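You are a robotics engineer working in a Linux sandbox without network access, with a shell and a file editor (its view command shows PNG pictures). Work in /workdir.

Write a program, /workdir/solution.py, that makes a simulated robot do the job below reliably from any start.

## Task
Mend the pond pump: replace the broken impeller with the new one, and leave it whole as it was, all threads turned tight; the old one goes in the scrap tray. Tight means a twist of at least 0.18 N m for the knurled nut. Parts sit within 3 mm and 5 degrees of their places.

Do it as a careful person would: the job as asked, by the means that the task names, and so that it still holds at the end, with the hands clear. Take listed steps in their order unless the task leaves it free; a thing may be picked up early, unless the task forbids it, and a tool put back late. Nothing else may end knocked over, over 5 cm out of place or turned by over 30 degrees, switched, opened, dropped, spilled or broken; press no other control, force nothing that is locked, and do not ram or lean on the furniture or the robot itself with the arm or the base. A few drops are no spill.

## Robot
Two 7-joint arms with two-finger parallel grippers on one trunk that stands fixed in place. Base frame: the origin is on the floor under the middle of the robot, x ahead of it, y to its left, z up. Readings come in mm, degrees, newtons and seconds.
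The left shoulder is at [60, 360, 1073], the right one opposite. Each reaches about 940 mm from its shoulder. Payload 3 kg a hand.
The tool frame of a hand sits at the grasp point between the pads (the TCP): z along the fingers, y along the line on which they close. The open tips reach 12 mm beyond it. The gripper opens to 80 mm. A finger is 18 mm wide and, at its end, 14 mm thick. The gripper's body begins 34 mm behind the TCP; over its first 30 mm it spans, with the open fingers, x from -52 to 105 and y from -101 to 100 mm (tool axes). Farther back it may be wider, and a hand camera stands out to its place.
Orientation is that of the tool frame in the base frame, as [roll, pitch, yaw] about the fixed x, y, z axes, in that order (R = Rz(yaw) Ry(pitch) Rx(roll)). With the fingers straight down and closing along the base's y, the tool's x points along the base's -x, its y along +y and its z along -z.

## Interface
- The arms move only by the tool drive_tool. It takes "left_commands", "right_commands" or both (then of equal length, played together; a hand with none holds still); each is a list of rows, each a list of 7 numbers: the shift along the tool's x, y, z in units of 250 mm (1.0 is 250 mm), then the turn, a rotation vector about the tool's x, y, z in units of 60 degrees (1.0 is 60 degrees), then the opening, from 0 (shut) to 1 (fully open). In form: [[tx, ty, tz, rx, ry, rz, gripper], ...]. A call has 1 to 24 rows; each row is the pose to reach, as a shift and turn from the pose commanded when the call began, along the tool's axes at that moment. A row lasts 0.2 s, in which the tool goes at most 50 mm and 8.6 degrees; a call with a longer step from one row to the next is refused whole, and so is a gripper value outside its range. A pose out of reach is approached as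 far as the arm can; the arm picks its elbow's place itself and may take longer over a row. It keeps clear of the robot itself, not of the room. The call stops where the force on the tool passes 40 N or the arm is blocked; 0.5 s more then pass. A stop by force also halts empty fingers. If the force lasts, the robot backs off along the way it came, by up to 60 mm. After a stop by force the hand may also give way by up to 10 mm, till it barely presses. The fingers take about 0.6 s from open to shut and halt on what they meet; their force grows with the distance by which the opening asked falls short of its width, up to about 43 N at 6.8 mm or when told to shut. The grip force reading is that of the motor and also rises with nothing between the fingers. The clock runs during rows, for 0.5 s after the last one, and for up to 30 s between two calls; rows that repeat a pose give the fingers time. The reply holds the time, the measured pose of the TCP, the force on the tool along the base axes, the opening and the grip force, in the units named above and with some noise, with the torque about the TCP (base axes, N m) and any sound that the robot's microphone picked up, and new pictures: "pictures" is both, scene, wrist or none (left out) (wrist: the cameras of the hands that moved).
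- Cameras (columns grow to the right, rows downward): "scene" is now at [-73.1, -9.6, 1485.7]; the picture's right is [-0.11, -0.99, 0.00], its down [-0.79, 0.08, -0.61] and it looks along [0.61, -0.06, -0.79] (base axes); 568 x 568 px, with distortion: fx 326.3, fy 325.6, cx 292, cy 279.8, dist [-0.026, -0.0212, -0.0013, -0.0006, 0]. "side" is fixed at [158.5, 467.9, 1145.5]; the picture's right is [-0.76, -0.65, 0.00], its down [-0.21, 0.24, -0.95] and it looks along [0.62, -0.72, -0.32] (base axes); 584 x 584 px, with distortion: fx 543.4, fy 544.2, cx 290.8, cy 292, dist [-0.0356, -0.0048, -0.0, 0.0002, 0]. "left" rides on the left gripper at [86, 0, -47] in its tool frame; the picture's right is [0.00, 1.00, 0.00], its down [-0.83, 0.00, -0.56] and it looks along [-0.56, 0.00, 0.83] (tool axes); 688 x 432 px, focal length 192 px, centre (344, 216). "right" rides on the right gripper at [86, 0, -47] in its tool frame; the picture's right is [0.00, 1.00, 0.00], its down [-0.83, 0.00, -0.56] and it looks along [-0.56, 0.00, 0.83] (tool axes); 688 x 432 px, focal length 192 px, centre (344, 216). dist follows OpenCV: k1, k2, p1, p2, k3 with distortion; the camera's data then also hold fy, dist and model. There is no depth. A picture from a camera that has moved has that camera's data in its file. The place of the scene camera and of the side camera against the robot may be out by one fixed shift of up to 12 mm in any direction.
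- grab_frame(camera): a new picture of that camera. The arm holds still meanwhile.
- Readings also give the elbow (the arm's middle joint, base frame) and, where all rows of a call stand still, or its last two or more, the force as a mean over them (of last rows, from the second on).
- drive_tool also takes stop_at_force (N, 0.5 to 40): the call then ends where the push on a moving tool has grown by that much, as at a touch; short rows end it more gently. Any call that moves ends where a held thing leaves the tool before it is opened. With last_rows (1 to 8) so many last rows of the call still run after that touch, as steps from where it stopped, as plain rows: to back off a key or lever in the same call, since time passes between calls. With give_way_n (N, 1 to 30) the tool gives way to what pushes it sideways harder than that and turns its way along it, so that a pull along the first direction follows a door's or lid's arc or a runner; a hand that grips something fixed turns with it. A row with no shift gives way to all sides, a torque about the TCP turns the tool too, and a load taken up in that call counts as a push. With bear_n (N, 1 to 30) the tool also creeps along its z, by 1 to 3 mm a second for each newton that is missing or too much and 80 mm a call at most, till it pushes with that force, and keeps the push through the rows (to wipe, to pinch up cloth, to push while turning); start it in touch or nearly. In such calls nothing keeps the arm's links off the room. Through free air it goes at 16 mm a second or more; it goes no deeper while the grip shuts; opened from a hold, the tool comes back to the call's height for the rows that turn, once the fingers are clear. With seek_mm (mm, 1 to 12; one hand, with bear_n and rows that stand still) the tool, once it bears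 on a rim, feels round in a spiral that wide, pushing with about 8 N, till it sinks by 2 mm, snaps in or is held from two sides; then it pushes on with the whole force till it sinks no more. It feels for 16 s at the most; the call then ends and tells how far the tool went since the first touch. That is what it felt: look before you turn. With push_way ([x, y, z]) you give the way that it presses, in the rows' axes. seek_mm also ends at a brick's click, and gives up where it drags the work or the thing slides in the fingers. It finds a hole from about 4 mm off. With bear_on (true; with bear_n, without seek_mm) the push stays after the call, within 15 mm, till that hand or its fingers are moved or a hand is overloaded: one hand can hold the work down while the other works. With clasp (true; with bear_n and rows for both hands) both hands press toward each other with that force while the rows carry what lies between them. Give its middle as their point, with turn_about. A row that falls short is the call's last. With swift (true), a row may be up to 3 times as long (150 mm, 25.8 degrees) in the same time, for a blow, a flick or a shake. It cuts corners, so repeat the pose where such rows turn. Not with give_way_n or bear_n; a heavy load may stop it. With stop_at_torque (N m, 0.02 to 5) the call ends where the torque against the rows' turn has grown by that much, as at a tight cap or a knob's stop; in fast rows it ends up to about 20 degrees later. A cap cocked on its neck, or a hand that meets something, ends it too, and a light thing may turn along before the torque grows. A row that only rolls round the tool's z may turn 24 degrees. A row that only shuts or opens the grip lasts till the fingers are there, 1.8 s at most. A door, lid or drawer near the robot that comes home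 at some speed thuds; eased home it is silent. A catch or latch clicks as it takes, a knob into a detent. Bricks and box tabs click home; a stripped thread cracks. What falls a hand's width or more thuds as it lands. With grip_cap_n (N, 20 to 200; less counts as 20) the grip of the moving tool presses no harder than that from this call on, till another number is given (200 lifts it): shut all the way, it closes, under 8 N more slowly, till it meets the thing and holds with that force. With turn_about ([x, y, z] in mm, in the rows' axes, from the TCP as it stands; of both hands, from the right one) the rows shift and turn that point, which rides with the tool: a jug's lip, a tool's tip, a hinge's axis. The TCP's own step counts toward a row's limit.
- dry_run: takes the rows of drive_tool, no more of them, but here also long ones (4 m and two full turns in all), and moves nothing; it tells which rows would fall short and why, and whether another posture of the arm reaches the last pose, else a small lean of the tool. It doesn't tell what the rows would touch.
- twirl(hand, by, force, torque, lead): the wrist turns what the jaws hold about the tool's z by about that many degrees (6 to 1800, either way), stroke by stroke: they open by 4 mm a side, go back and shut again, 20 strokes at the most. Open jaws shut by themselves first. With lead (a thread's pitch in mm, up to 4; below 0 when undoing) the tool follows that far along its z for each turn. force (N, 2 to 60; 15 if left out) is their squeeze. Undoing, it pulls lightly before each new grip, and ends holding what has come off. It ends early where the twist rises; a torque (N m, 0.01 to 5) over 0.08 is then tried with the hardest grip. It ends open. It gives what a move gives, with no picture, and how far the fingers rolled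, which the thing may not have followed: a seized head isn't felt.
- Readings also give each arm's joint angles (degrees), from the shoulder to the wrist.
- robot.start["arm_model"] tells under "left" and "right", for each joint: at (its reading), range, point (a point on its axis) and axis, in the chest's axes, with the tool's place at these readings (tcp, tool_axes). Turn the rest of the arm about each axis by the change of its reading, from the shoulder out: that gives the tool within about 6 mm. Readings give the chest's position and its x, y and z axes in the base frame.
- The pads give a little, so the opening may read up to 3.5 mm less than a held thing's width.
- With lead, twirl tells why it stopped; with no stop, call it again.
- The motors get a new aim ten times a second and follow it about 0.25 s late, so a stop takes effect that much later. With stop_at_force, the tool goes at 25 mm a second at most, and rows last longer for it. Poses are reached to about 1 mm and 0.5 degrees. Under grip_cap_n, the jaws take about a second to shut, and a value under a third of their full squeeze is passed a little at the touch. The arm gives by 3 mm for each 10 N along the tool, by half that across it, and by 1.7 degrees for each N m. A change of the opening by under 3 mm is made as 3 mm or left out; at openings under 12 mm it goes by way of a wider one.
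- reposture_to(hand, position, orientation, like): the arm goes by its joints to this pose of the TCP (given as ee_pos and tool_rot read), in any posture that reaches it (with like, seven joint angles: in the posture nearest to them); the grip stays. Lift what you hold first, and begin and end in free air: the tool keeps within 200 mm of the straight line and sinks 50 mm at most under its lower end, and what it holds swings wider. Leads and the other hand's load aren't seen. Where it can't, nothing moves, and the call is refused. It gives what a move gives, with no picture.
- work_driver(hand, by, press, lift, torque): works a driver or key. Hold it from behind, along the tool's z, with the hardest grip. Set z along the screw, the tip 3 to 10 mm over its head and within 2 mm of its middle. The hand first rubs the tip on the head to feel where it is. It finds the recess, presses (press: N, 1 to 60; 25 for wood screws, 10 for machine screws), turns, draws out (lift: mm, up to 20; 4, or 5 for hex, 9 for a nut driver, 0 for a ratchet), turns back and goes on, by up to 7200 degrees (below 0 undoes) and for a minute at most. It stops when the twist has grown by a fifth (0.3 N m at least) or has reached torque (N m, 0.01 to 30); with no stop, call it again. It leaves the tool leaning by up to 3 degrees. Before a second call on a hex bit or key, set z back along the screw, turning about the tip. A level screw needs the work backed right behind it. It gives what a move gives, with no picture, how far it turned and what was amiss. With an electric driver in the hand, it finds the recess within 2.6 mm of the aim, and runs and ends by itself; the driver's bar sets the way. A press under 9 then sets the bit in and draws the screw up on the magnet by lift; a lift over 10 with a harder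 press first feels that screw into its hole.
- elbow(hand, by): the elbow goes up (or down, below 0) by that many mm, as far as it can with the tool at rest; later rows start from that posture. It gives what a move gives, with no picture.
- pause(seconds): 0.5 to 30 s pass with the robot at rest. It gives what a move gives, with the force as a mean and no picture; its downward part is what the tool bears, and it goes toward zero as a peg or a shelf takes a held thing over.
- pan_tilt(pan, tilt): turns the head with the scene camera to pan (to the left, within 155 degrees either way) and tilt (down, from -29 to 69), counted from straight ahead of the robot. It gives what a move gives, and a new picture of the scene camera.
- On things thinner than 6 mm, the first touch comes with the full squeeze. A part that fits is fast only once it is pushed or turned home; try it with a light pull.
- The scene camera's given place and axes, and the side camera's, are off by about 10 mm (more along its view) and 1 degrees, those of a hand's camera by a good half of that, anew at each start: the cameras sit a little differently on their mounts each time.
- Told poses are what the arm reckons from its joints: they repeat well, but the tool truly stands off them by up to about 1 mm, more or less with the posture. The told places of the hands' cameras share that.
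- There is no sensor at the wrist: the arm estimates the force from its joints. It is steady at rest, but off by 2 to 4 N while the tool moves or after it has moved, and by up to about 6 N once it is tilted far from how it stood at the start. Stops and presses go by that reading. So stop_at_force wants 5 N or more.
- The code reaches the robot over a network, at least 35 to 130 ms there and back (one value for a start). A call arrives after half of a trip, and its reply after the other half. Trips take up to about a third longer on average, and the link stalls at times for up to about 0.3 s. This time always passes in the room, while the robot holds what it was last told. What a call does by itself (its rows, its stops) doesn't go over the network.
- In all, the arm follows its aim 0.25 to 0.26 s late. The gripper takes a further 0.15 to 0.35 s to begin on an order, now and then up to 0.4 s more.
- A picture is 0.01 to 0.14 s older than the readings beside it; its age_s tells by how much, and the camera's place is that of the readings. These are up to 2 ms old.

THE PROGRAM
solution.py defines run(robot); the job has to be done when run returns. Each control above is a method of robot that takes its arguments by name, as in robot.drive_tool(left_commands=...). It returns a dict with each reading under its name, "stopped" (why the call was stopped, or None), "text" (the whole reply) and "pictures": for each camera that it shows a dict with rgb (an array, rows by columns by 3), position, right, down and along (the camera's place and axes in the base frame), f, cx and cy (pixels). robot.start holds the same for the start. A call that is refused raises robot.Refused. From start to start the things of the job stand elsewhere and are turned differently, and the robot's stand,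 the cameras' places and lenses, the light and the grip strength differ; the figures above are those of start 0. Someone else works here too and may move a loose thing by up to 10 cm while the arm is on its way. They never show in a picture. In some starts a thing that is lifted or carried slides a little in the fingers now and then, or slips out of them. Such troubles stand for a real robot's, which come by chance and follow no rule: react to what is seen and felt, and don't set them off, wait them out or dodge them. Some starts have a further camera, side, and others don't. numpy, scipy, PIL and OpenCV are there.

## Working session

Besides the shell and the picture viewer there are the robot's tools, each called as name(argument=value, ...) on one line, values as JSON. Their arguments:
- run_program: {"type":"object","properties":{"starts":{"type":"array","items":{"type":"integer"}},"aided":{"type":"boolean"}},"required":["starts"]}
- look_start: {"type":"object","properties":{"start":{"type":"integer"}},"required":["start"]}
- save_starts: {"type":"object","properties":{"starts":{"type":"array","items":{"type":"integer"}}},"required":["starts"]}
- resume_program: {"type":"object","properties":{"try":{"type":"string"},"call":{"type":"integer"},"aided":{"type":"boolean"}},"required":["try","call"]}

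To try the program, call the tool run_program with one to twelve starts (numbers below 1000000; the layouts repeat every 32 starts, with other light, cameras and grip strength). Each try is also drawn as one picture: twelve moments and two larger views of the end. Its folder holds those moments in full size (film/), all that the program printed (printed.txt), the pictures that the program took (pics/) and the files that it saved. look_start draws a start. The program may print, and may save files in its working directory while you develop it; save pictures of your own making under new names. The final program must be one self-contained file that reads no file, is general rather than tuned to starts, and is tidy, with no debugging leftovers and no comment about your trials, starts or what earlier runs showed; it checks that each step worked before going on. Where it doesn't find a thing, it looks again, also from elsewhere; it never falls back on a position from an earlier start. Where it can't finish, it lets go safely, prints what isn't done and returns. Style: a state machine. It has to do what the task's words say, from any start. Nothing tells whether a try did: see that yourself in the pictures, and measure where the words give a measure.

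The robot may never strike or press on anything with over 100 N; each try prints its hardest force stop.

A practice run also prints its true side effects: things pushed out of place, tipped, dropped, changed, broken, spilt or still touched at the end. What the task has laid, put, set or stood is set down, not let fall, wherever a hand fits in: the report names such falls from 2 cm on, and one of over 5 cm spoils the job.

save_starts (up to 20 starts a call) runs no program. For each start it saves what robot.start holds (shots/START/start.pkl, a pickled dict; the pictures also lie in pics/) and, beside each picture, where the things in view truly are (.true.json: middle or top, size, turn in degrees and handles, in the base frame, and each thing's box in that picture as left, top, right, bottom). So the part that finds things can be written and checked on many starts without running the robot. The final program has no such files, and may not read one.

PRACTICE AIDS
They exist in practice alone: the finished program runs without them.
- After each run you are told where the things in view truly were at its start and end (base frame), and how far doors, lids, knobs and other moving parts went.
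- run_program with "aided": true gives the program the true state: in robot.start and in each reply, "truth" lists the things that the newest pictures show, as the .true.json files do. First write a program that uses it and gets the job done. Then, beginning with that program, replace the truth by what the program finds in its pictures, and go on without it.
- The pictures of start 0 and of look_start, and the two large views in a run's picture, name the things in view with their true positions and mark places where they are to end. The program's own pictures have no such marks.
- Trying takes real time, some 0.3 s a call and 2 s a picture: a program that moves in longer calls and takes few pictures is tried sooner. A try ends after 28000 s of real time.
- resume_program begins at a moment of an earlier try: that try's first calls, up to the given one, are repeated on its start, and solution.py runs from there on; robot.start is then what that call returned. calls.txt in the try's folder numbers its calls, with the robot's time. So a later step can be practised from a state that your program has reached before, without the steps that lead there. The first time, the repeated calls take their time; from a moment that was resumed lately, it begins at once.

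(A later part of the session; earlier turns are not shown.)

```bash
    def ready_pose(self):
        yaw = -20 * self.arm.sign
        return joined(self.arm.shoulder[:2] + 570 * heading(yaw), TABLE + 250, yaw, 0)

    def rest_pose(self, arm):
        return np.array([370, arm.sign * np.clip(arm.sign * self.pump[1] + 600, 260, 420), TABLE + 320, 0, 0])

    def rest(self):
        if self.arm:
            self.travel(self.ready_pose())
            self.arm.unwind(self.rest_pose(self.arm))
            self.arm = None

    def travel(self, goal, **options):
        """Rise, cross over and sink to a pose in free air; a load is kept as low as it can be."""
        arm = self.arm
        stations = [arm.aim, goal]
        if norm(np.delete(goal - arm.aim, 2)) > 9:
            track = np.linspace(arm.aim, goal, len(line(arm.aim, raised(goal, arm.aim[2] - goal[2]), 25)) + 1)
            levels = self.safe_levels(track, max(arm.opening, arm.gap), self.held, self.held_foot)
            if self.held:
                levels = ndimage.maximum_filter1d(levels, 3) + (25 if goal[4] != arm.aim[4] else 0)
                track[:, 2] = np.minimum(np.maximum.accumulate(levels), np.maximum.accumulate(levels[::-1])[::-1])
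                stations[1:1] = track
            else:
                stations[1:1] = self.empty_way(goal, max(levels.max() + 8, TABLE + 105))
        path = [row for a, b in zip(stations, stations[1:]) for row in line(a, b)]
        stopped = arm.play(path + [goal] * (2 if options else 1), **options)
        self.check_hold()
        if stopped or norm(arm.pose - goal) > 8:
            arm.take_stock()
            raise Setback(f'the {arm.side} hand did not get through')

    def empty_way(self, goal, level):
        """Stations for the empty hand, which spins fastest upright and on the spot."""
        arm = self.arm
        first, last = (raised(pose, max(level - pose[2], 0)) for pose in (arm.aim, goal))
        if abs(goal[3] - first[3]) < 50:
            return [first, last]
        lows, highs = zip(arm.yaw_range(first[:2]), arm.yaw_range(goal[:2]))
        place = joined(arm.nearest_to(first[:2], first[2] + abs(first[4])), first[2] + abs(first[4]))
        yaw = np.clip(goal[3], max(lows) - 8, min(highs) + 8)
        return [first, joined(place, first[3], 0), joined(place, yaw, 0), last]

    # ---- looking

    def look(self, pose):
        arm = self.arm
        self.travel(pose, picture=True)
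        arm.reckon()
        return View(arm.reply['pictures'][arm.side], arm.mount)

    def look_round(self, xy, z, turns=(0,)):
        """Views from over a place, or from as near as the arm gets, with the hand turned in some ways."""
        arm = self.arm
        arm.opening = 80.0
        xy = arm.nearest_to(xy, z)
        yaws = np.sort(arm.outward(xy) + arm.sign * np.array(turns))
        return [self.look(joined(xy, z, yaw, 0)) for yaw in (yaws if arm.aim[3] < yaws.mean() else yaws[::-1])]

    def calibrate(self, doubt):
        """Learn how the hand camera sits on its mount, by looking at the pump from all round."""
        arm, (figure, z) = self.arm, self.pump_look()
        station = arm.nearest_to(self.pump, DECK + 180)
        height = DECK + 112 + 0.35 * norm(station - self.pump)
        aside = 60 * heading(arm.outward(station) + 90)
        sightings = []
        for xy, rise, turns in ((station + aside, 50, [0]), (station - aside, 50, [0]), (station, 0, (-165, -45, 75))):
            for view in self.look_round(xy, height + rise, turns):
                found = figure.find(view, self.pump, 50, (z - 8, z, z + 8), leeway=(4, 4, 4, 0, 0))
                if found and found[0][0] > self.SURE:
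                    sightings.append((view, found[0][1]))
        if len(sightings) < 3:
            raise Setback('the pump is not to be seen')
        arm.mount, stance = find_mount(figure, sightings, joined(self.pump, z, 0, 0), doubt)
        self.move_pump(stance[:2])

    def look_at_pump(self, turns=(0,)):
        """Measure the pump's middle and the bearing of its studs afresh."""
        self.use(self.fitter)
        figure, z = self.pump_look()
        close = DECK + (110 if figure is CAGE_LOOK else 75)
        for rise in (0, 0, 100, 0, 200, 0, 0):
            views = self.look_round(self.pump, close + rise, (0,) if rise else turns)
            found = figure.find(views[-1], self.pump, 40 + 1.5 * rise, [z])
            if not found or found[0][0] < self.SURE:
                continue
            middle = figure.refine(views, found[0][1], (1, 1, 0, 0, 0))[:2]
            settled = not rise and norm(middle - self.pump) < 15
            if settled and figure is not CAGE_LOOK:
                features = [(NUT_LOOK, nut.stance[2]) if nut.where == 'pump' else (STUD_LOOK, NUT.seat)
                            for nut in self.nuts]
                self.stud_turn += wrap(find_turn(views, middle, features)[0] - self.stud_turn, 120)
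            self.move_pump(middle)
            if settled:
                return
        raise Setback('the pump is not to be seen')

    def measure_pump(self):
        self.look_at_pump(turns=(-165, -45, 75))

    def look_at_tray(self):
        for height in (190, 300):
            tray = self.table.find_tray(self.look_round(self.tray, TABLE + height)[0])
            if tray is not None:
                self.tray = tray
                return
        raise Setback('the tray is not to be seen')

    def sight(self, part, view):
        """Confirm a part near its known stance, and take its exact place from the view."""
        if part.where == 'pump' and part.shape is IMPELLER:
            found = HOUSING_LOOK.find(view, self.pump, 20, [TABLE])
        else:
            found = part.figure.find(view, part.xy, 20, [part.floor], [part.stance[4]])
        if not found or found[0][0] < self.SURE - 0.05:
            expected = part.xy
            if part.where == 'pump':
                self.look_at_pump()
            if norm(part.xy - expected) < 5:
                part.where = 'lost'
            raise Setback(f'the {part.name} is not where it was')
        stance = found[0][1]
        if part is self.cover and part.where != 'pump' and not stance[4]:
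            stance[3] = find_turn([view], stance[:2], [(HOLE_LOOK, stance[2] + 6)] * 3)[0]
        elif not stance[4] % 180:
            stance[3] = part.stance[3]
        part.stance = joined(stance[:2], part.stance[2], *stance[3:])
        if part.where == 'pump' and part.shape is not NUT:
            self.move_pump(part.xy)

    def locate(self, part):
        """Search for a lost part, ever wider round its last place, and see how it lies."""
        twins = [p.xy for p in self.parts if p.figure is part.figure and p.where != 'lost']

        def allowed(xy):
            return np.all([self.table.at(self.table.inland, xy) > 0] + [norm(xy - twin) > 15 for twin in twins], 0)

        ring = [part.xy + distance * heading(angle) for distance in (220, 440) for angle in (90, 270, 180, 0)]
        places = [(part.xy, True), (part.xy, False)] + [(xy, False) for xy in ring if allowed(xy)]
        examined = []
        while places and len(examined) < 12:
            xy, closely = places.pop(0)
            there = joined(xy, DECK, 0, 0)
            self.use(max(self.arms, key=lambda arm: min(arm.slack(there), 0) + 110 * (arm is self.arm)))
            things = self.things()
            top = things[norm(things[:, :2] - xy) < things[:, 2] + 30, 3].max(initial=TABLE)
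            z = min(top + part.shape.height, TABLE + 125) + 75 - 0.4 * min(self.arm.slack(there), 0)
            views = self.look_round(xy, z if closely else TABLE + 240, (-50, 50))
            found = part.figure.hunt(views, xy, 160 if closely else 400, allowed)
            for score, stance in found[:3]:
                place = replace(part).moved_to(stance).xy
                if closely and score > self.SURE and norm(place - xy) < 35:
                    return self.note_stance(part, stance)
                if score > self.LIKELY and all(norm(place - other) > 25 for other in examined):
                    places.insert(sum(1 for _, near in places if near), (place, True))
                    examined.append(place)
                    if score > self.SURE:
                        break
        raise Setback(f'the {part.name} is not to be found')

    def note_stance(self, part, stance):
        """Take a found part as seated, in the tray or loose, by its stance."""
        part.moved_to(stance)
        part.where, part.bad_grips = 'table', []
        seat = self.seat_of(part)
        if not part.stance[4] and norm(part.xy - seat[:2]) < 4 and abs(stance[2] - seat[2] - 2) < 7:
            part.where, part.spot = 'pump', None
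            part.stance = raised(seat, np.clip(stance[2] - seat[2], 0, THREAD))
        elif part is self.old and norm(part.xy - self.tray) < 55 and part.floor < TABLE + 10:
            part.where, part.spot = 'tray', None
        elif abs(part.floor - TABLE) < 2.5:
            part.stance[2] += TABLE - part.floor

    # ---- handling

    def check_hold(self):
        part, arm = self.held, self.arm
        if part and (arm.gap < part.shape.width - 5 or 'left the' in (arm.reply['stopped'] or '')):
            self.held, part.where, part.stance = None, 'lost', joined(arm.pose[:2], TABLE, 0, 0)
            raise Setback(f'the {part.name} slipped out of the fingers')

    def reach_round(self, part, choose_grip):
        """Bring the open fingers round a part, by sight."""
        arm, grip = self.arm, choose_grip()
        for _ in range(5):
            arm.opening = 64.0
            self.sight(part, self.look(drawn_back(grip, 45)))
            grip = choose_grip()
            if norm(drawn_back(grip, 45) - arm.aim) < 9:
                break
        else:
            raise Setback(f'the {part.name} does not keep still')
        arm.opening = part.shape.opening + (0 if part.where == 'pump' else 8)
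        arm.go(drawn_back(grip, 30), step=8, wait=1)
        if arm.go(grip, step=5, stop_at_force=10) and arm.go(grip, step=5, stop_at_force=10):
            if norm(arm.pose - grip) > 3:
                part.bad_grips.append(grip)
                raise Setback(f'the hand met something beside the {part.name}')

    def shut_on(self, part, grip):
        self.arm.jaws(0.0, grip)
        if abs(self.arm.gap - part.shape.width) > 3:
            part.bad_grips.append(self.arm.aim)
            raise Setback(f'the fingers missed the {part.name}')

    def plan_move(self, part, goal, may_lean=True):
        move = self.plan(self.arm, part, goal, may_lean)
        if move.cost == np.inf:
            raise Setback(f'the {part.name} is out of reach')
        return move

    def lift(self, part):
        """Take up the gripped part, making sure that the pump does not come along."""
        arm = self.arm
        foot = arm.axes.inv().apply(part.stance[:3] - arm.pose[:3]) * (1, 0, 1)
        seated, stance = part.where == 'pump', part.stance
        self.held, self.held_foot, part.where, part.bad_grips = part, foot, 'hand', []
        if seated:
            first = min(part.shape.lead_in, 20)
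            arm.rise(first, step=8, wait=1)
            self.check_hold()
            if arm.push < -12:
                arm.rise(-first, step=4)
                self.let_go('pump', stance)
                raise Setback(f'the {part.name} sticks')
            arm.rise(part.shape.lead_in - first, step=14)

    def pick(self, part, goal, may_lean=True):
        """Take a part in a grip that suits its goal. Returns the move."""
        self.reach_round(part, lambda: self.plan_move(part, goal, may_lean).grip)
        move = self.plan_move(part, goal, may_lean)
        self.shut_on(part, SOFT_GRIP if part.shape is NUT and not part.stance[4] else HARD_GRIP)
        self.lift(part)
        return move

    def bring_over(self, move, height):
        """Carry the held part to over its goal. Returns the TCP's height for leaving it there."""
        place = move.stance[:3] - tool_axes(move.leave).apply(self.held_foot)
        self.travel(raised(joined(place, *move.leave[3:]), height))
        return place[2]

    def let_go(self, where, stance):
        arm, part = self.arm, self.held
        self.held, part.where, part.stance, part.spot = None, where, stance, None
        arm.jaws(part.shape.opening)
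        arm.go(drawn_back(arm.aim, 32), step=12)

    def put(self, move):
        """Set the held part down on the table or in the tray."""
        over = self.arm.feel_down(self.bring_over(move, 12), 3)
        self.check_hold()
        if not -5 < over < 11:
            self.bumps.append((*move.stance[:2], 15, TABLE + 30))
            raise Setback(f'the place for the {self.held.name} is not level')
        self.let_go('lost' if move.stance[4] else 'table', move.stance)

    def set_aside(self, part, toward=None):
        """Bring a part to a free place in the fitter's reach, as upright as one move can make it."""
        here = joined(part.xy, part.floor, 0, 0)
        self.use(min(self.arms, key=lambda arm: self.plan(arm, part, here).cost + 20 * (arm is not self.fitter)))
        self.put(self.pick(part, self.free_spot(part, self.arm, toward)))
        if part.where == 'lost':
            self.locate(part)

    def install(self, part):
        """Bring a part from the table into its seat, feeling for the seat if it catches."""
        for _ in range(6):
            if not part.stance[4] and self.plan(self.fitter, part, self.seat_of(part), False).cost < 100:
                break
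            self.set_aside(part)
        self.measure_pump()
        arm, rest = self.arm, THREAD if part.shape is NUT else 0
        move = self.pick(part, raised(self.seat_of(part), rest), may_lean=part is self.cage)
        z = self.bring_over(move, part.shape.lead_in - rest + 12)
        error = (arm.pose - arm.aim) * (1, 1, 0, 0, 0)
        arm.go(raised(arm.aim - 0.4 * error, -8), step=4)
        caught = min((part.shape.lead_in - rest) / 2, 10)
        if arm.feel_down(z, caught) > caught:
            self.check_hold()
            arm.play([arm.aim] * 3, bear_n=6, seek_mm=4)
            arm.take_stock()
            if arm.feel_down(z, caught) > caught and not arm.rise(12, step=4, stop_at_force=10):
                raise Setback(f'the {part.name} does not go into its seat')
        self.check_hold()
        if arm.pose[2] < z - 4:
            raise Setback(f'the {part.name} missed its seat')
        self.let_go('pump', move.stance)

    def feel_top(self, part):
        """Feel with shut fingers how far a fitted part stands proud of its seat."""
        arm = self.arm
        if norm(arm.aim[:2] - part.xy) > 30 or arm.aim[2] > part.stance[2] + part.shape.grip + 40:
            self.travel(drawn_back(self.plan_move(part, part.stance).grip, 32))
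        z = part.shape.seat + part.shape.height + tip_depth(arm.aim[4])
        arm.jaws(0.0)
        arm.go(joined(part.xy, z + 12, *arm.aim[3:]))
        return arm.feel_down(z, 1.5)

    def check_seat(self, part):
        proud = self.feel_top(part)
        self.arm.rise(15)
        if abs(proud) > 2.5:
            part.where, part.stance = 'table', raised(self.seat_of(part), proud)
            raise Setback(f'the {part.name} is not down in its seat')
        part.stance = self.seat_of(part)

    def drag_pump(self, xy, turn):
        """Slide the closed pump by the cover's tube, taking part of its weight."""
        arm, cover = self.arm, self.cover
        self.reach_round(cover, lambda: self.plan_move(cover, joined(xy, DECK, 0, 0)).grip)
        self.shut_on(cover, HARD_GRIP)
        arm.rise(7, step=4)
        arm.go(arm.aim + joined(xy - self.pump, 0, np.clip(turn - self.stud_turn, -15, 15), 0), step=6, wait=2)
        arm.rise(-7, step=3, wait=1)
        arm.jaws(COVER.opening)
        arm.go(drawn_back(arm.aim, 40), step=12)
        self.move_pump(xy)
        self.look_at_pump()
        if norm(self.pump - xy) > 12:
            raise Setback('the pump did not follow the hand')

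    def stroke(self, nut, start, end, grip):
        """Take a new grip on a nut at one yaw, and turn it to another along its thread."""
        arm = self.arm
        if arm.opening == 0:
            arm.jaws(NUT.opening)
        arm.go(joined(arm.aim[:3], start, 0))
        self.shut_on(nut, grip)
        rise = max((end - start) / 360, NUT.seat - nut.stance[2])
        stopped = arm.go(arm.aim + (0, 0, rise, end - start, 0))
        if stopped:
            raise Setback('the fingers lost their hold on a nut')
        nut.stance[2] += rise

    def reach_round_nut(self, nut, yaw):
        self.reach_round(nut, lambda: joined(nut.xy, nut.stance[2] + NUT.grip, yaw, 0))

    def unscrew(self, nut, last_yaw):
        """Turn a nut off its thread, and end holding it at the given yaw."""
        arm = self.arm
        low, high = arm.yaw_range(nut.xy)
        self.reach_round_nut(nut, low)
        for _ in range(20):
            if nut.stance[2] + (last_yaw - low) / 360 < NUT.seat + THREAD + 0.2:
                self.stroke(nut, low, high, HARD_GRIP)
                continue
            self.stroke(nut, low, last_yaw, SOFT_GRIP)
            z = arm.pose[2]
            arm.rise(3.5, wait=1)
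            if arm.pose[2] > z + 2:
                nut.stance[2] += arm.pose[2] - z
                return
            arm.rise(-4.5)
            nut.stance[2] -= 1
        raise Setback('a nut does not come off')

    def final_twist(self, nut, yaw):
        """Turn a nut on in small steps with the hardest grip. Returns the twist that it stood, in N m."""
        def twist_after_step():
            arm.go(arm.aim - (0, 0, 0, 5, 0))
            return arm.twist

        arm = self.arm
        arm.jaws(NUT.opening)
        arm.go(joined(arm.aim[:3], yaw, 0))
        idle = np.mean([twist_after_step() for _ in range(6)])
        self.shut_on(nut, HARD_GRIP)
        twists = []
        while len(twists) < 14 and (len(twists) < 3 or min(twists[-3:]) < 0.3):
            twists.append(twist_after_step() - idle)
        return np.mean(sorted(twists)[-3:])

    def screw_down(self, nut):
        arm = self.arm
        low, high = arm.yaw_range(nut.xy)
        self.reach_round_nut(nut, high)
        while nut.stance[2] > NUT.seat + 0.05:
            self.stroke(nut, high, max(low, high - 360 * (nut.stance[2] - NUT.seat)), SOFT_GRIP)
        for _ in range(4):
            tight = self.final_twist(nut, low + 200) > 0.23
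            if tight:
                break
            self.stroke(nut, high, low, SOFT_GRIP)
        arm.jaws(NUT.opening)
        arm.rise(24, step=12)
        proud = self.feel_top(nut)
        arm.rise(15)
        if not tight or abs(proud) > 1.7:
            nut.stance[2] = NUT.seat + max(proud, 0)
            nut.where = 'table' if proud > THREAD - 1.5 else 'pump'
            raise Setback('a nut is not tight yet')

    def free_hand(self):
        """Set down what is held, open the fingers and draw them back."""
        arm, part = self.arm, self.held
        if part:
            grip = raised(arm.aim, 0)
            part.moved_to(joined(grip[:3] + tool_axes(grip).apply(self.held_foot), 0, 0))
            spot = self.free_spot(part, arm)
            leaves = self.grips(part, spot, [round(grip[4]) if abs(grip[4]) > 2 else 0])
            effort = self.effort(arm, part, leaves, self.things()) + 0.1 * abs(leaves[:, 3] - grip[3])
            self.put(Move(0, arm, grip, leaves[effort.argmin()], spot))
        elif arm and arm.aim[2] < TABLE + 170:
            arm.jaws(max(arm.opening, min(arm.gap + 8, 80.0)))
            arm.go(drawn_back(arm.aim, 35), step=15)


# ---------------------------------------------------------------- the job

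class State(Enum):
    SURVEY = 'find the pump, the new impeller and the tray'
    CAGE_OFF = 'take the cage off'
    PUMP_NEAR = 'draw the pump within reach'
    NUTS_OFF = 'undo the nuts'
    COVER_OFF = 'take the cover off'
    OLD_OUT = 'put the broken impeller in the tray'
    NEW_IN = 'seat the new impeller'
    COVER_ON = 'seat the cover'
    NUTS_ON = 'turn the nuts tight'
    PUMP_BACK = 'slide the pump back to its place'
    CAGE_ON = 'press the cage on'
    DONE = 'nothing'


class Job(Worker):
    """The state machine. Each state has the method of its name, which returns the next state."""

    TRIES = 8

    def __init__(self, robot):
        super().__init__(robot)
        self.tight = []

    def run(self):
        state, setbacks = State.SURVEY, 0
        while state is not State.DONE and setbacks < self.TRIES:
            try:
                if setbacks:
                    self.free_hand()
                if state is not State.SURVEY:
                    self.tidy_up()
                state, setbacks = getattr(self, state.name.lower())(), 0
            except (Setback, self.robot.Refused) as setback:
                setbacks += 1
                print(f'Trying to {state.value}: {setback}.')
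        self.withdraw()
        undone = list(State)[list(State).index(state):-1]
        print('Not done: ' + '; '.join(s.value for s in undone) if undone else 'The pump is mended.')

    def tidy_up(self):
        """Find what has gone astray, and clear away what lies against the pump or in its path."""
        for part in self.parts:
            if part.where == 'lost':
                self.locate(part)
            if part.where == 'table' and self.in_the_way(part):
                self.set_aside(part)

    def withdraw(self):
        try:
            if self.held:
                self.arm.feel_down(TABLE + self.held.shape.grip, 3)
                self.let_go('lost', self.held.stance)
            elif self.arm and self.arm.opening == 0 and self.arm.gap > 5:
                self.free_hand()
            self.rest()
        except (Setback, self.robot.Refused) as setback:
            print(f'Withdrawing: {setback}.')

    def survey(self):
        self.rest()
        views = {}
        for arm in sorted(self.arms, key=lambda arm: -arm.sign * arm.aim[1]):
            arm.unwind(np.array([410, 260 * arm.sign, TABLE + 320, 0, -24]))
            arm.play([arm.aim] * 2, picture=True)
            views[arm] = View(arm.reply['pictures'][arm.side], arm.mount)
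        self.find_pump(views)
        self.calibrate(doubt=20)
        self.home = self.bench = self.pump
        view = views[self.fitter]
        view.remount(self.fitter.mount)
        self.table = TableMap(view, self.pump)
        views = [view, *views.values(), *self.look_round(self.pump, TABLE + 300)]
        self.tray = next((xy for xy in map(self.table.find_tray, views) if xy is not None), None)
        if self.tray is None:
            raise Setback('the tray is not to be seen')
        found = [entry for view in views[1:] for entry in NEW_LOOK.find(
            view, self.pump, 600, [TABLE], NEW_LOOK.rests, lambda xy: self.table.at(self.table.inland, xy) > 0)]
        self.new.moved_to(max(found, key=lambda entry: entry[0])[1] if found else self.cage.stance)
        self.new.where = 'lost'
        self.locate(self.new)
        self.plan_places(self.arms)
        return State.CAGE_OFF

    def find_pump(self, views):
        """Look more closely at what seemed to be the cage from afar, till it is found."""
        levels, leeway = CAGE.seat + np.array([-12, 0, 12]), (5, 5, 5, 0, 0)
        found = [entry for view in views.values()
                 for entry in CAGE_LOOK.find(view, np.zeros(2), 1050, levels, leeway=leeway)]
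        for _, stance in sorted(found, key=lambda entry: -entry[0]):
            self.rest()
            self.move_pump(stance[:2])
            self.fitter = max(self.arms, key=lambda arm: arm.slack(stance))
            for arm in self.arms:
                if arm is not self.fitter:
                    arm.unwind(self.rest_pose(arm))
            self.use(self.fitter)
            closer = CAGE_LOOK.find(self.look_round(self.pump, TABLE + 270)[0], self.pump, 200, levels, leeway=leeway)
            if closer and closer[0][0] > 0.6:
                self.move_pump(closer[0][1][:2])
                return
        raise Setback('the pump is not to be seen')

    def cage_off(self):
        if self.cage.where == 'pump':
            self.use(self.fitter)
            self.put(self.pick(self.cage, self.free_spot(self.cage)))
        return State.PUMP_NEAR

    def pump_near(self):
        self.look_at_pump()
        if self.home_turn is None:
            self.home_turn = self.stud_turn
        if min(self.fitter.slack(raised(nut.stance, NUT.grip)) for nut in self.nuts) < 10:
            self.drag_pump(self.bench, self.stud_turn)
        return State.NUTS_OFF

    def nuts_off(self):
        for nut in self.nuts:
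            if nut.where == 'pump':
                self.look_at_pump()
                move = self.plan_move(nut, self.free_spot(nut), may_lean=False)
                self.unscrew(nut, move.grip[3])
                self.lift(nut)
                self.put(move)
                return State.NUTS_OFF
        return State.COVER_OFF

    def cover_off(self):
        if self.cover.where == 'pump':
            self.use(self.fitter)
            self.put(self.pick(self.cover, self.free_spot(self.cover), may_lean=False))
        return State.OLD_OUT

    def old_out(self):
        def in_tray():
            return joined(self.tray, TABLE + 4, 0, 0)

        old, seated = self.old, self.old.where == 'pump'
        if old.where == 'tray':
            return State.NEW_IN
        move = min((self.plan(arm, old, in_tray(), not seated) for arm in ([self.fitter] if seated else self.arms)),
                   key=lambda move: move.cost)
        if move.arm:
            self.use(move.arm)
            self.look_at_tray()
            self.put(self.pick(old, in_tray(), not seated))
            self.look_at_tray()
            if norm(old.xy - self.tray) < 35:
                old.where = 'tray'
        elif seated or self.plan(self.fitter, old, joined(old.xy, old.floor, 0, 0)).arm:
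            self.use(self.fitter)
            carrier = max(self.arms, key=lambda arm: arm.slack(in_tray()))
            self.put(self.pick(old, self.free_spot(old, carrier, self.tray), not seated))
            if not any(self.plan(arm, old, in_tray()).arm for arm in self.arms):
                raise Setback('the tray is out of reach')
        else:
            self.set_aside(old)
        return State.OLD_OUT

    def new_in(self):
        if self.new.where != 'pump':
            self.install(self.new)
        self.check_seat(self.new)
        return State.COVER_ON

    def cover_on(self):
        if self.cover.where != 'pump':
            self.install(self.cover)
        self.check_seat(self.cover)
        return State.NUTS_ON

    def nuts_on(self):
        for nut in self.nuts:
            if nut not in self.tight:
                if nut.where != 'pump':
                    self.install(nut)
                self.screw_down(nut)
                self.tight.append(nut)
                return State.NUTS_ON
        return State.PUMP_BACK

    def pump_back(self):
        self.look_at_pump()
        for _ in range(4):
            if norm(self.pump - self.home) > 12 or abs(self.stud_turn - self.home_turn) > 14:
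                self.drag_pump(self.home, self.home_turn)
        return State.CAGE_ON

    def cage_on(self):
        if self.cage.where != 'pump':
            self.install(self.cage)
        arm, snapped = self.arm, False
        proud = self.feel_top(self.cage)
        touch = arm.aim
        for depth in (8, 3, 3, 3, 3) if 0 < proud < 8 else ():
            arm.rise(-depth, step=2, wait=2)
            snapped = arm.heard('snap')
            if snapped or arm.push > 31:
                break
        arm.go(raised(touch, 12), step=8)
        proud = self.feel_top(self.cage)
        arm.rise(15)
        if abs(proud) > (3 if snapped else 1.2):
            self.cage.where = 'table'
            raise Setback('the cage did not snap on')
        return State.DONE


def run(robot):
    Job(robot).run()
E
python3 - <<'E'
from ed import *
f='src/b_vision.py'
sub(f,'''    @property
    def xy(self):
        return (self.stance[:3] + self.figure.anchor * axis_of(self.stance))[:2]
''','''    def moved_to(self, stance):
        """Take on a measured stance; a nearly plumb axis counts as plumb."""
        axis = axis_of(stance)
        tilt = np.degrees(np.arccos(axis[2]))
        plumb = 180.0 * round(tilt / 180)
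        self.stance = joined(stance[:3], bearing(axis), tilt if abs(tilt - plumb) > 6 else plumb)

    @property
    def xy(self):
        return self.figure.middle(self.stance)[:2]
''')
sub(f,'''    def rest_height(''','''    def middle(self, stance):
        return stance[:3] + self.anchor * axis_of(stance)

    def rest_height(''')
sub(f,"ray = stance[:3] + self.anchor * axis_of(stance) - view.place","ray = self.middle(stance) - view.place")
sub(f,"return max(radius * abs(sin) - z * cos for radius, *ends, _ in self.drums for z in ends)","return np.max([radius * abs(sin) - z * cos for radius, *ends, _ in self.drums for z in ends], 0)")
f='src/c_job.py'
sub(f,"replace(part).moved_to(stance).xy","part.figure.middle(stance)[:2]")
sub(f,"np.vectorize(part.figure.rest_height)(left)","part.figure.rest_height(left)")
E
rm src/e_truth.py; cat plantest.py; python3 - <<'E'
import pickle,numpy as np
A=np.array([np.r_[s['left_ee_pos'],s['left_tool_rot'],s['right_ee_pos'],s['right_tool_rot']] for s in (pickle.load(open(f'shots/{i}/start.pkl','rb')) for i in range(32))]); print(A.min(0),A.max(0),abs(A).min(0))
E
```

```text
import json,glob,pickle,sys
for f in ('a_motion','b_vision','c_job'): exec(open(f'src/{f}.py').read())
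class D: known={}
exec(open('src/e_truth.py').read())
from dev import grid
ims=[]
for s in range(32):
    T=[t for f in glob.glob(f'shots/{s}/pics/*.true.json') for t in json.load(open(f))['things']]
    D.known={t['name']:t for t in T}
    class R: start=pickle.load(open(f'shots/{s}/start.pkl','rb'))
    j=Job(R); j.sight_table(None); j.pump=j.cage.xy; home=j.pump; j.fitter=j.arm=arm=max(j.arms,key=lambda a:a.slack(j.pump,DECK))
    im=np.full((200,480,3),40,np.uint8); px=lambda p:(int((800-p[1])/3),int((1020-p[0])/3))
    for p in j.table.clear_spots(0): cv2.circle(im,px(p),2,(110,110,110),-1)
    def draw(p,r,c): cv2.circle(im,px(p),int(r/3),c,1)
    draw(j.tray,75,(255,0,0)); draw(j.pump,69,(0,0,0)); draw(j.new.xy,23,(0,100,255)); draw(arm.shoulder,arm.reach(758,0,EASY_REACH),(255,255,0))
    try:
        def park(p,c,also=None): p.xy=j.free_spot(p,also); p.where='table'; p.spot=None; p.foot=TABLE; draw(p.xy,p.shape.radius,c)
        j.pump_home=j.pump; j.plan_places(); j.pump=j.bench; draw(j.pump,69,(255,255,255))
        park(j.cage,(0,255,0))
        for n in j.nuts: park(n,(255,255,255))
        j.cover.turn=D.known['strainer cage']['yaw']; park(j.cover,(255,0,255))
        c,l=j.best_arm(j.tray); txt=''
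        if arm.lean_for(j.tray,804): j.old.xy=j.tray; park(j.old,(200,130,0),c); c,l=j.best_arm(j.old.xy,j.tray); txt+=f' old {c.side[0]}{l}'
        j.old.where='tray'; j.old.xy=j.tray
        c,l=j.best_arm(j.new.xy)
        if c is not arm or l: park(j.new,(0,255,255),c); txt+=f' new {c.side[0]}{l}'
    except Setback as e: txt=str(e)
    cv2.putText(im,f'{s} {txt}',(3,14),0,0.45,(255,255,255),1); ims.append(im); print(s,txt,[int(norm(p.xy-j.pump)) for p in j.parts[:5] if p.xy is not None])
grid(ims,4)
[ 3.9100e+02  9.2200e+01  1.0059e+03 -1.8000e+02 -2.0000e-01 -1.8000e+02
  4.0850e+02 -3.9800e+02  1.0080e+03 -1.8000e+02 -1.0000e-01 -1.8000e+02] [ 6.5450e+02  4.6490e+02  1.1136e+03  1.8000e+02  1.0000e-01  1.8000e+02
  6.8790e+02 -3.3000e+00  1.1126e+03  1.8000e+02  1.0000e-01  1.8000e+02] [ 391.    92.2 1005.9  179.9    0.   179.8  408.5    3.3 1008.   179.8
    0.   179.7]
```

```bash
cd /workdir && ls && wc -l src/*.py && cat src/a_motion.py
```

```text
cal1.py
crops.py
data
dev.py
e1.py
e10.py
e2.py
e3.py
e4.py
e5.py
e6.py
e7.py
e8.py
e9.py
ed.py
keep.sh
lg.sh
lib0.py
lib1.py
mont.py
pics
plantest.py
reach.py
runs
shots
solution.py
src
src_v1
start0
summ.py
t1.py
t2.py
t3.py
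t4.py
t5.py
t6.py
t7.py
vcal.py
vcal2.py
vev.py
vis.py
vt.py
zoom.py
  232 src/a_motion.py
  376 src/b_vision.py
  855 src/c_job.py
   49 src/d_dev.py
 1512 total
"""Mend the pond pump: open it, swap the impeller, and close it tight again.

Lengths are in mm, angles in degrees, forces in N, all in the robot's base frame.
"""
from dataclasses import dataclass, field
from enum import Enum
from itertools import product

import cv2
import numpy as np
from scipy import ndimage
from scipy.spatial.transform import Rotation

TABLE = 740.0            # height of the table top
DECK = TABLE + 70.0      # top face of the pump housing
STUD_CIRCLE = 51.0
STUD_TOP = TABLE + 87.0
THREAD = 6.1             # turns of a nut on its stud, of 1 mm each
FINGER_TIP = 12.0        # beyond the TCP
SOFT_GRIP, HARD_GRIP = 20, 200
UP = np.array([0.0, 0.0, 1.0])


class Setback(Exception):
    """A step did not work; it is worth another try."""


# ---------------------------------------------------------------- geometry

def norm(v):
    return np.linalg.norm(v, axis=-1)


def cos_sin(angle):
    return np.cos(np.radians(angle)), np.sin(np.radians(angle))


def heading(angle):
    return np.stack(cos_sin(angle), -1)


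def bearing(v):
    return np.degrees(np.arctan2(v[..., 1], v[..., 0]))


def wrap(angle, period=360.0):
    return (angle + period / 2) % period - period / 2


def joined(vectors, *numbers):
    """Vectors with numbers added at their ends; both may be arrays of such."""
    columns = np.moveaxis(np.asarray(vectors, float), -1, 0)
    return np.stack(np.broadcast_arrays(*columns, *numbers), -1)


def axis_of(stance):
    """A stance is x, y, z, a bearing, and the tilt of an upright axis toward that bearing.

    For a part, the point is the middle of its underside. For a hand it is the TCP, the
    axis runs up along the fingers, and the bearing, its yaw, points away from its camera.
    """
    cos, sin = cos_sin(stance[..., 4])
    return joined(heading(stance[..., 3]) * sin[..., None], cos)


def tool_axes(pose):
    return Rotation.from_euler('ZY', pose[..., 3:5] + (0, 180), degrees=True)


def raised(pose, by):
    return pose + (0, 0, by, 0, 0)


def drawn_back(pose, by):
    return pose + by * joined(axis_of(pose), 0, 0)


def tip_depth(lean):
    cos, sin = cos_sin(lean)
    return FINGER_TIP * cos + 9 * abs(sin)


def line(start, goal, step=40.0):
    """The rows from one pose to another, within the drive's limits."""
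    way = goal - start
    only_spins = norm(way[:2]) < 1e-6 and abs(way[2]) < 1 and start[4] == goal[4] == 0
    rows = np.ceil(max(norm(way[:3]) / step, norm(way[3:]) / (24 if only_spins else 8)) - 1e-6)
    return list(np.linspace(start, goal, int(rows) + 1)[1:])


# ---------------------------------------------------------------- moving

class Arm:
    """Drives one arm by poses in the base frame."""

    REACH = 698.0   # from shoulder to wrist, nearly stretched

    def __init__(self, robot, side):
        self.robot, self.side, self.reply = robot, side, robot.start
        self.sign = 1 if side == 'left' else -1
        self.shoulder = np.array([60.0, 360.0 * self.sign, 1073.0])
        self.opening = 80.0
        self.mount = None        # the hand camera's offset from its told place
        self.aim = np.zeros(5)   # the pose last commanded
        self.take_stock()

    def reading(self, name):
        return np.array(self.reply[f'{self.side}_{name}'], float)

    @property
    def axes(self):
        return Rotation.from_euler('xyz', self.reading('tool_rot'), degrees=True)

    @property
    def pose(self):
        place = self.reading('ee_pos')
        yaw, lean, _ = (self.axes * tool_axes(np.zeros(5))).as_euler('ZYX', degrees=True)
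        middle = np.mean(self.yaw_range(place[:2]))
        return joined(place, middle + wrap(yaw - middle), lean)

    @property
    def gap(self):
        return float(self.reading('finger_gap'))

    @property
    def push(self):
        return self.reading('contact_force')[2]

    @property
    def twist(self):
        return self.reading('wrist_torque')[2]

    @property
    def contorted(self):
        return abs(self.reading('joint angles')[[0, 2, 4]]).max() > 105

    def heard(self, sound):
        return any(text.startswith('heard') and sound in text for text in self.reply['text'].splitlines())

    def outward(self, xy):
        return bearing(xy - self.shoulder[:2])

    def yaw_range(self, xy):
        middle = self.outward(xy) - 45 * self.sign
        return middle - 144, middle + 144

    def slack(self, pose):
        """How much farther the arm could stretch at a pose."""
        axis = axis_of(pose)
        way = pose[..., :3] + 207 * axis - self.shoulder
        return self.REACH - np.hypot((way * axis).sum(-1), norm(np.cross(way, axis)) - 88)

    def nearest_to(self, xy, z):
        """The place next to xy that the upright hand gets to, well clear of the other arm."""
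        xy = np.array([max(xy[0], 450), self.sign * max(self.sign * xy[1], -300)])
        for _ in range(3):
            xy += min(self.slack(joined(xy, z, 0, 0)), 0) * heading(self.outward(xy))
        return xy

    def call(self, control, **arguments):
        self.reply = getattr(self.robot, control)(**arguments)
        return self.reply['stopped'] or ('out of reach' if 'out of reach' in self.reply['text'] else None)

    def take_stock(self):
        """Go on from the measured pose, as the robot does after a stop."""
        self.aim, self.aim_axes = self.pose, self.axes

    def play(self, path, picture=False, **options):
        """Go through poses, one a row. Returns why the arm stopped early, if it did."""
        if (self.aim_axes.inv() * tool_axes(self.aim)).magnitude() > 1e-4:
            path = [self.aim] + path
        while path:
            back, rows = self.aim_axes.inv(), []
            for pose in path[:24]:
                spin = self.aim[3] - pose[3]
                if pose[4] == self.aim[4] == 0:
                    turn = spin * UP
                elif abs(spin) < 150:
                    turn = (back * tool_axes(pose)).as_rotvec(degrees=True)
                else:
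                    break
                shift = back.apply(pose[:3] - self.aim[:3])
                rows.append(np.r_[shift / 250, turn / 60, self.opening / 80].tolist())
            goal, path = path[len(rows) - 1], path[len(rows):]
            if picture and not path:
                options['pictures'] = 'wrist'
            stopped = self.call('drive_tool', **{f'{self.side}_commands': rows}, **options)
            if not stopped:
                self.aim, self.aim_axes = goal.copy(), tool_axes(goal)
                continue
            if "row's line" in self.reply['text'] and np.allclose(np.delete(goal - self.aim, 2), 0):
                self.aim = raised(self.aim, self.pose[2] - self.aim[2])
            else:
                self.take_stock()
            return stopped
        return None

    def go(self, goal, step=40.0, wait=0, **options):
        """Go straight to a pose, by at most `step` a row, and stay there for `wait` rows."""
        return self.play(line(self.aim, goal, step) + [goal] * wait, **options)

    def rise(self, by, **options):
        return self.go(raised(self.aim, by), **options)

    def jaws(self, opening, grip=HARD_GRIP):
        self.opening = opening
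        self.play([self.aim], grip_cap_n=grip)

    def feel_down(self, z, slack):
        """Sink gently to a touch, expected within `slack` of z. Returns how far over z it came."""
        for _ in range(3):
            before = self.pose[2]
            stopped = self.rise(z - slack - 4 - self.aim[2], step=3, stop_at_force=7)
            if not stopped or self.pose[2] < z + slack or self.pose[2] > before - 0.7 or 'left the' in stopped:
                break
        return self.pose[2] - z

    def reckon(self):
        """In free air and at rest: draw the reckoned aim toward the measured pose."""
        error = self.pose - self.aim
        self.aim = self.aim + error * (1, 1, 1, 1, 0) * (1.0 if norm(error) > 2.5 else 0.3)
        self.aim_axes = tool_axes(self.aim)

    def unwind(self, pose):
        """Go to a pose high in the air by the joints, into the plain posture with the elbow on top."""
        like = [-self.sign * self.outward(pose[:2]), 10, 0, 110, 0, 55, 0]
        try:
            self.call('reposture_to', hand=self.side, position=pose[:3].tolist(), like=[float(q) for q in like],
                      orientation=tool_axes(pose).as_euler('xyz', degrees=True).tolist())
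            self.take_stock()
        except self.robot.Refused:
            self.go(pose)
```

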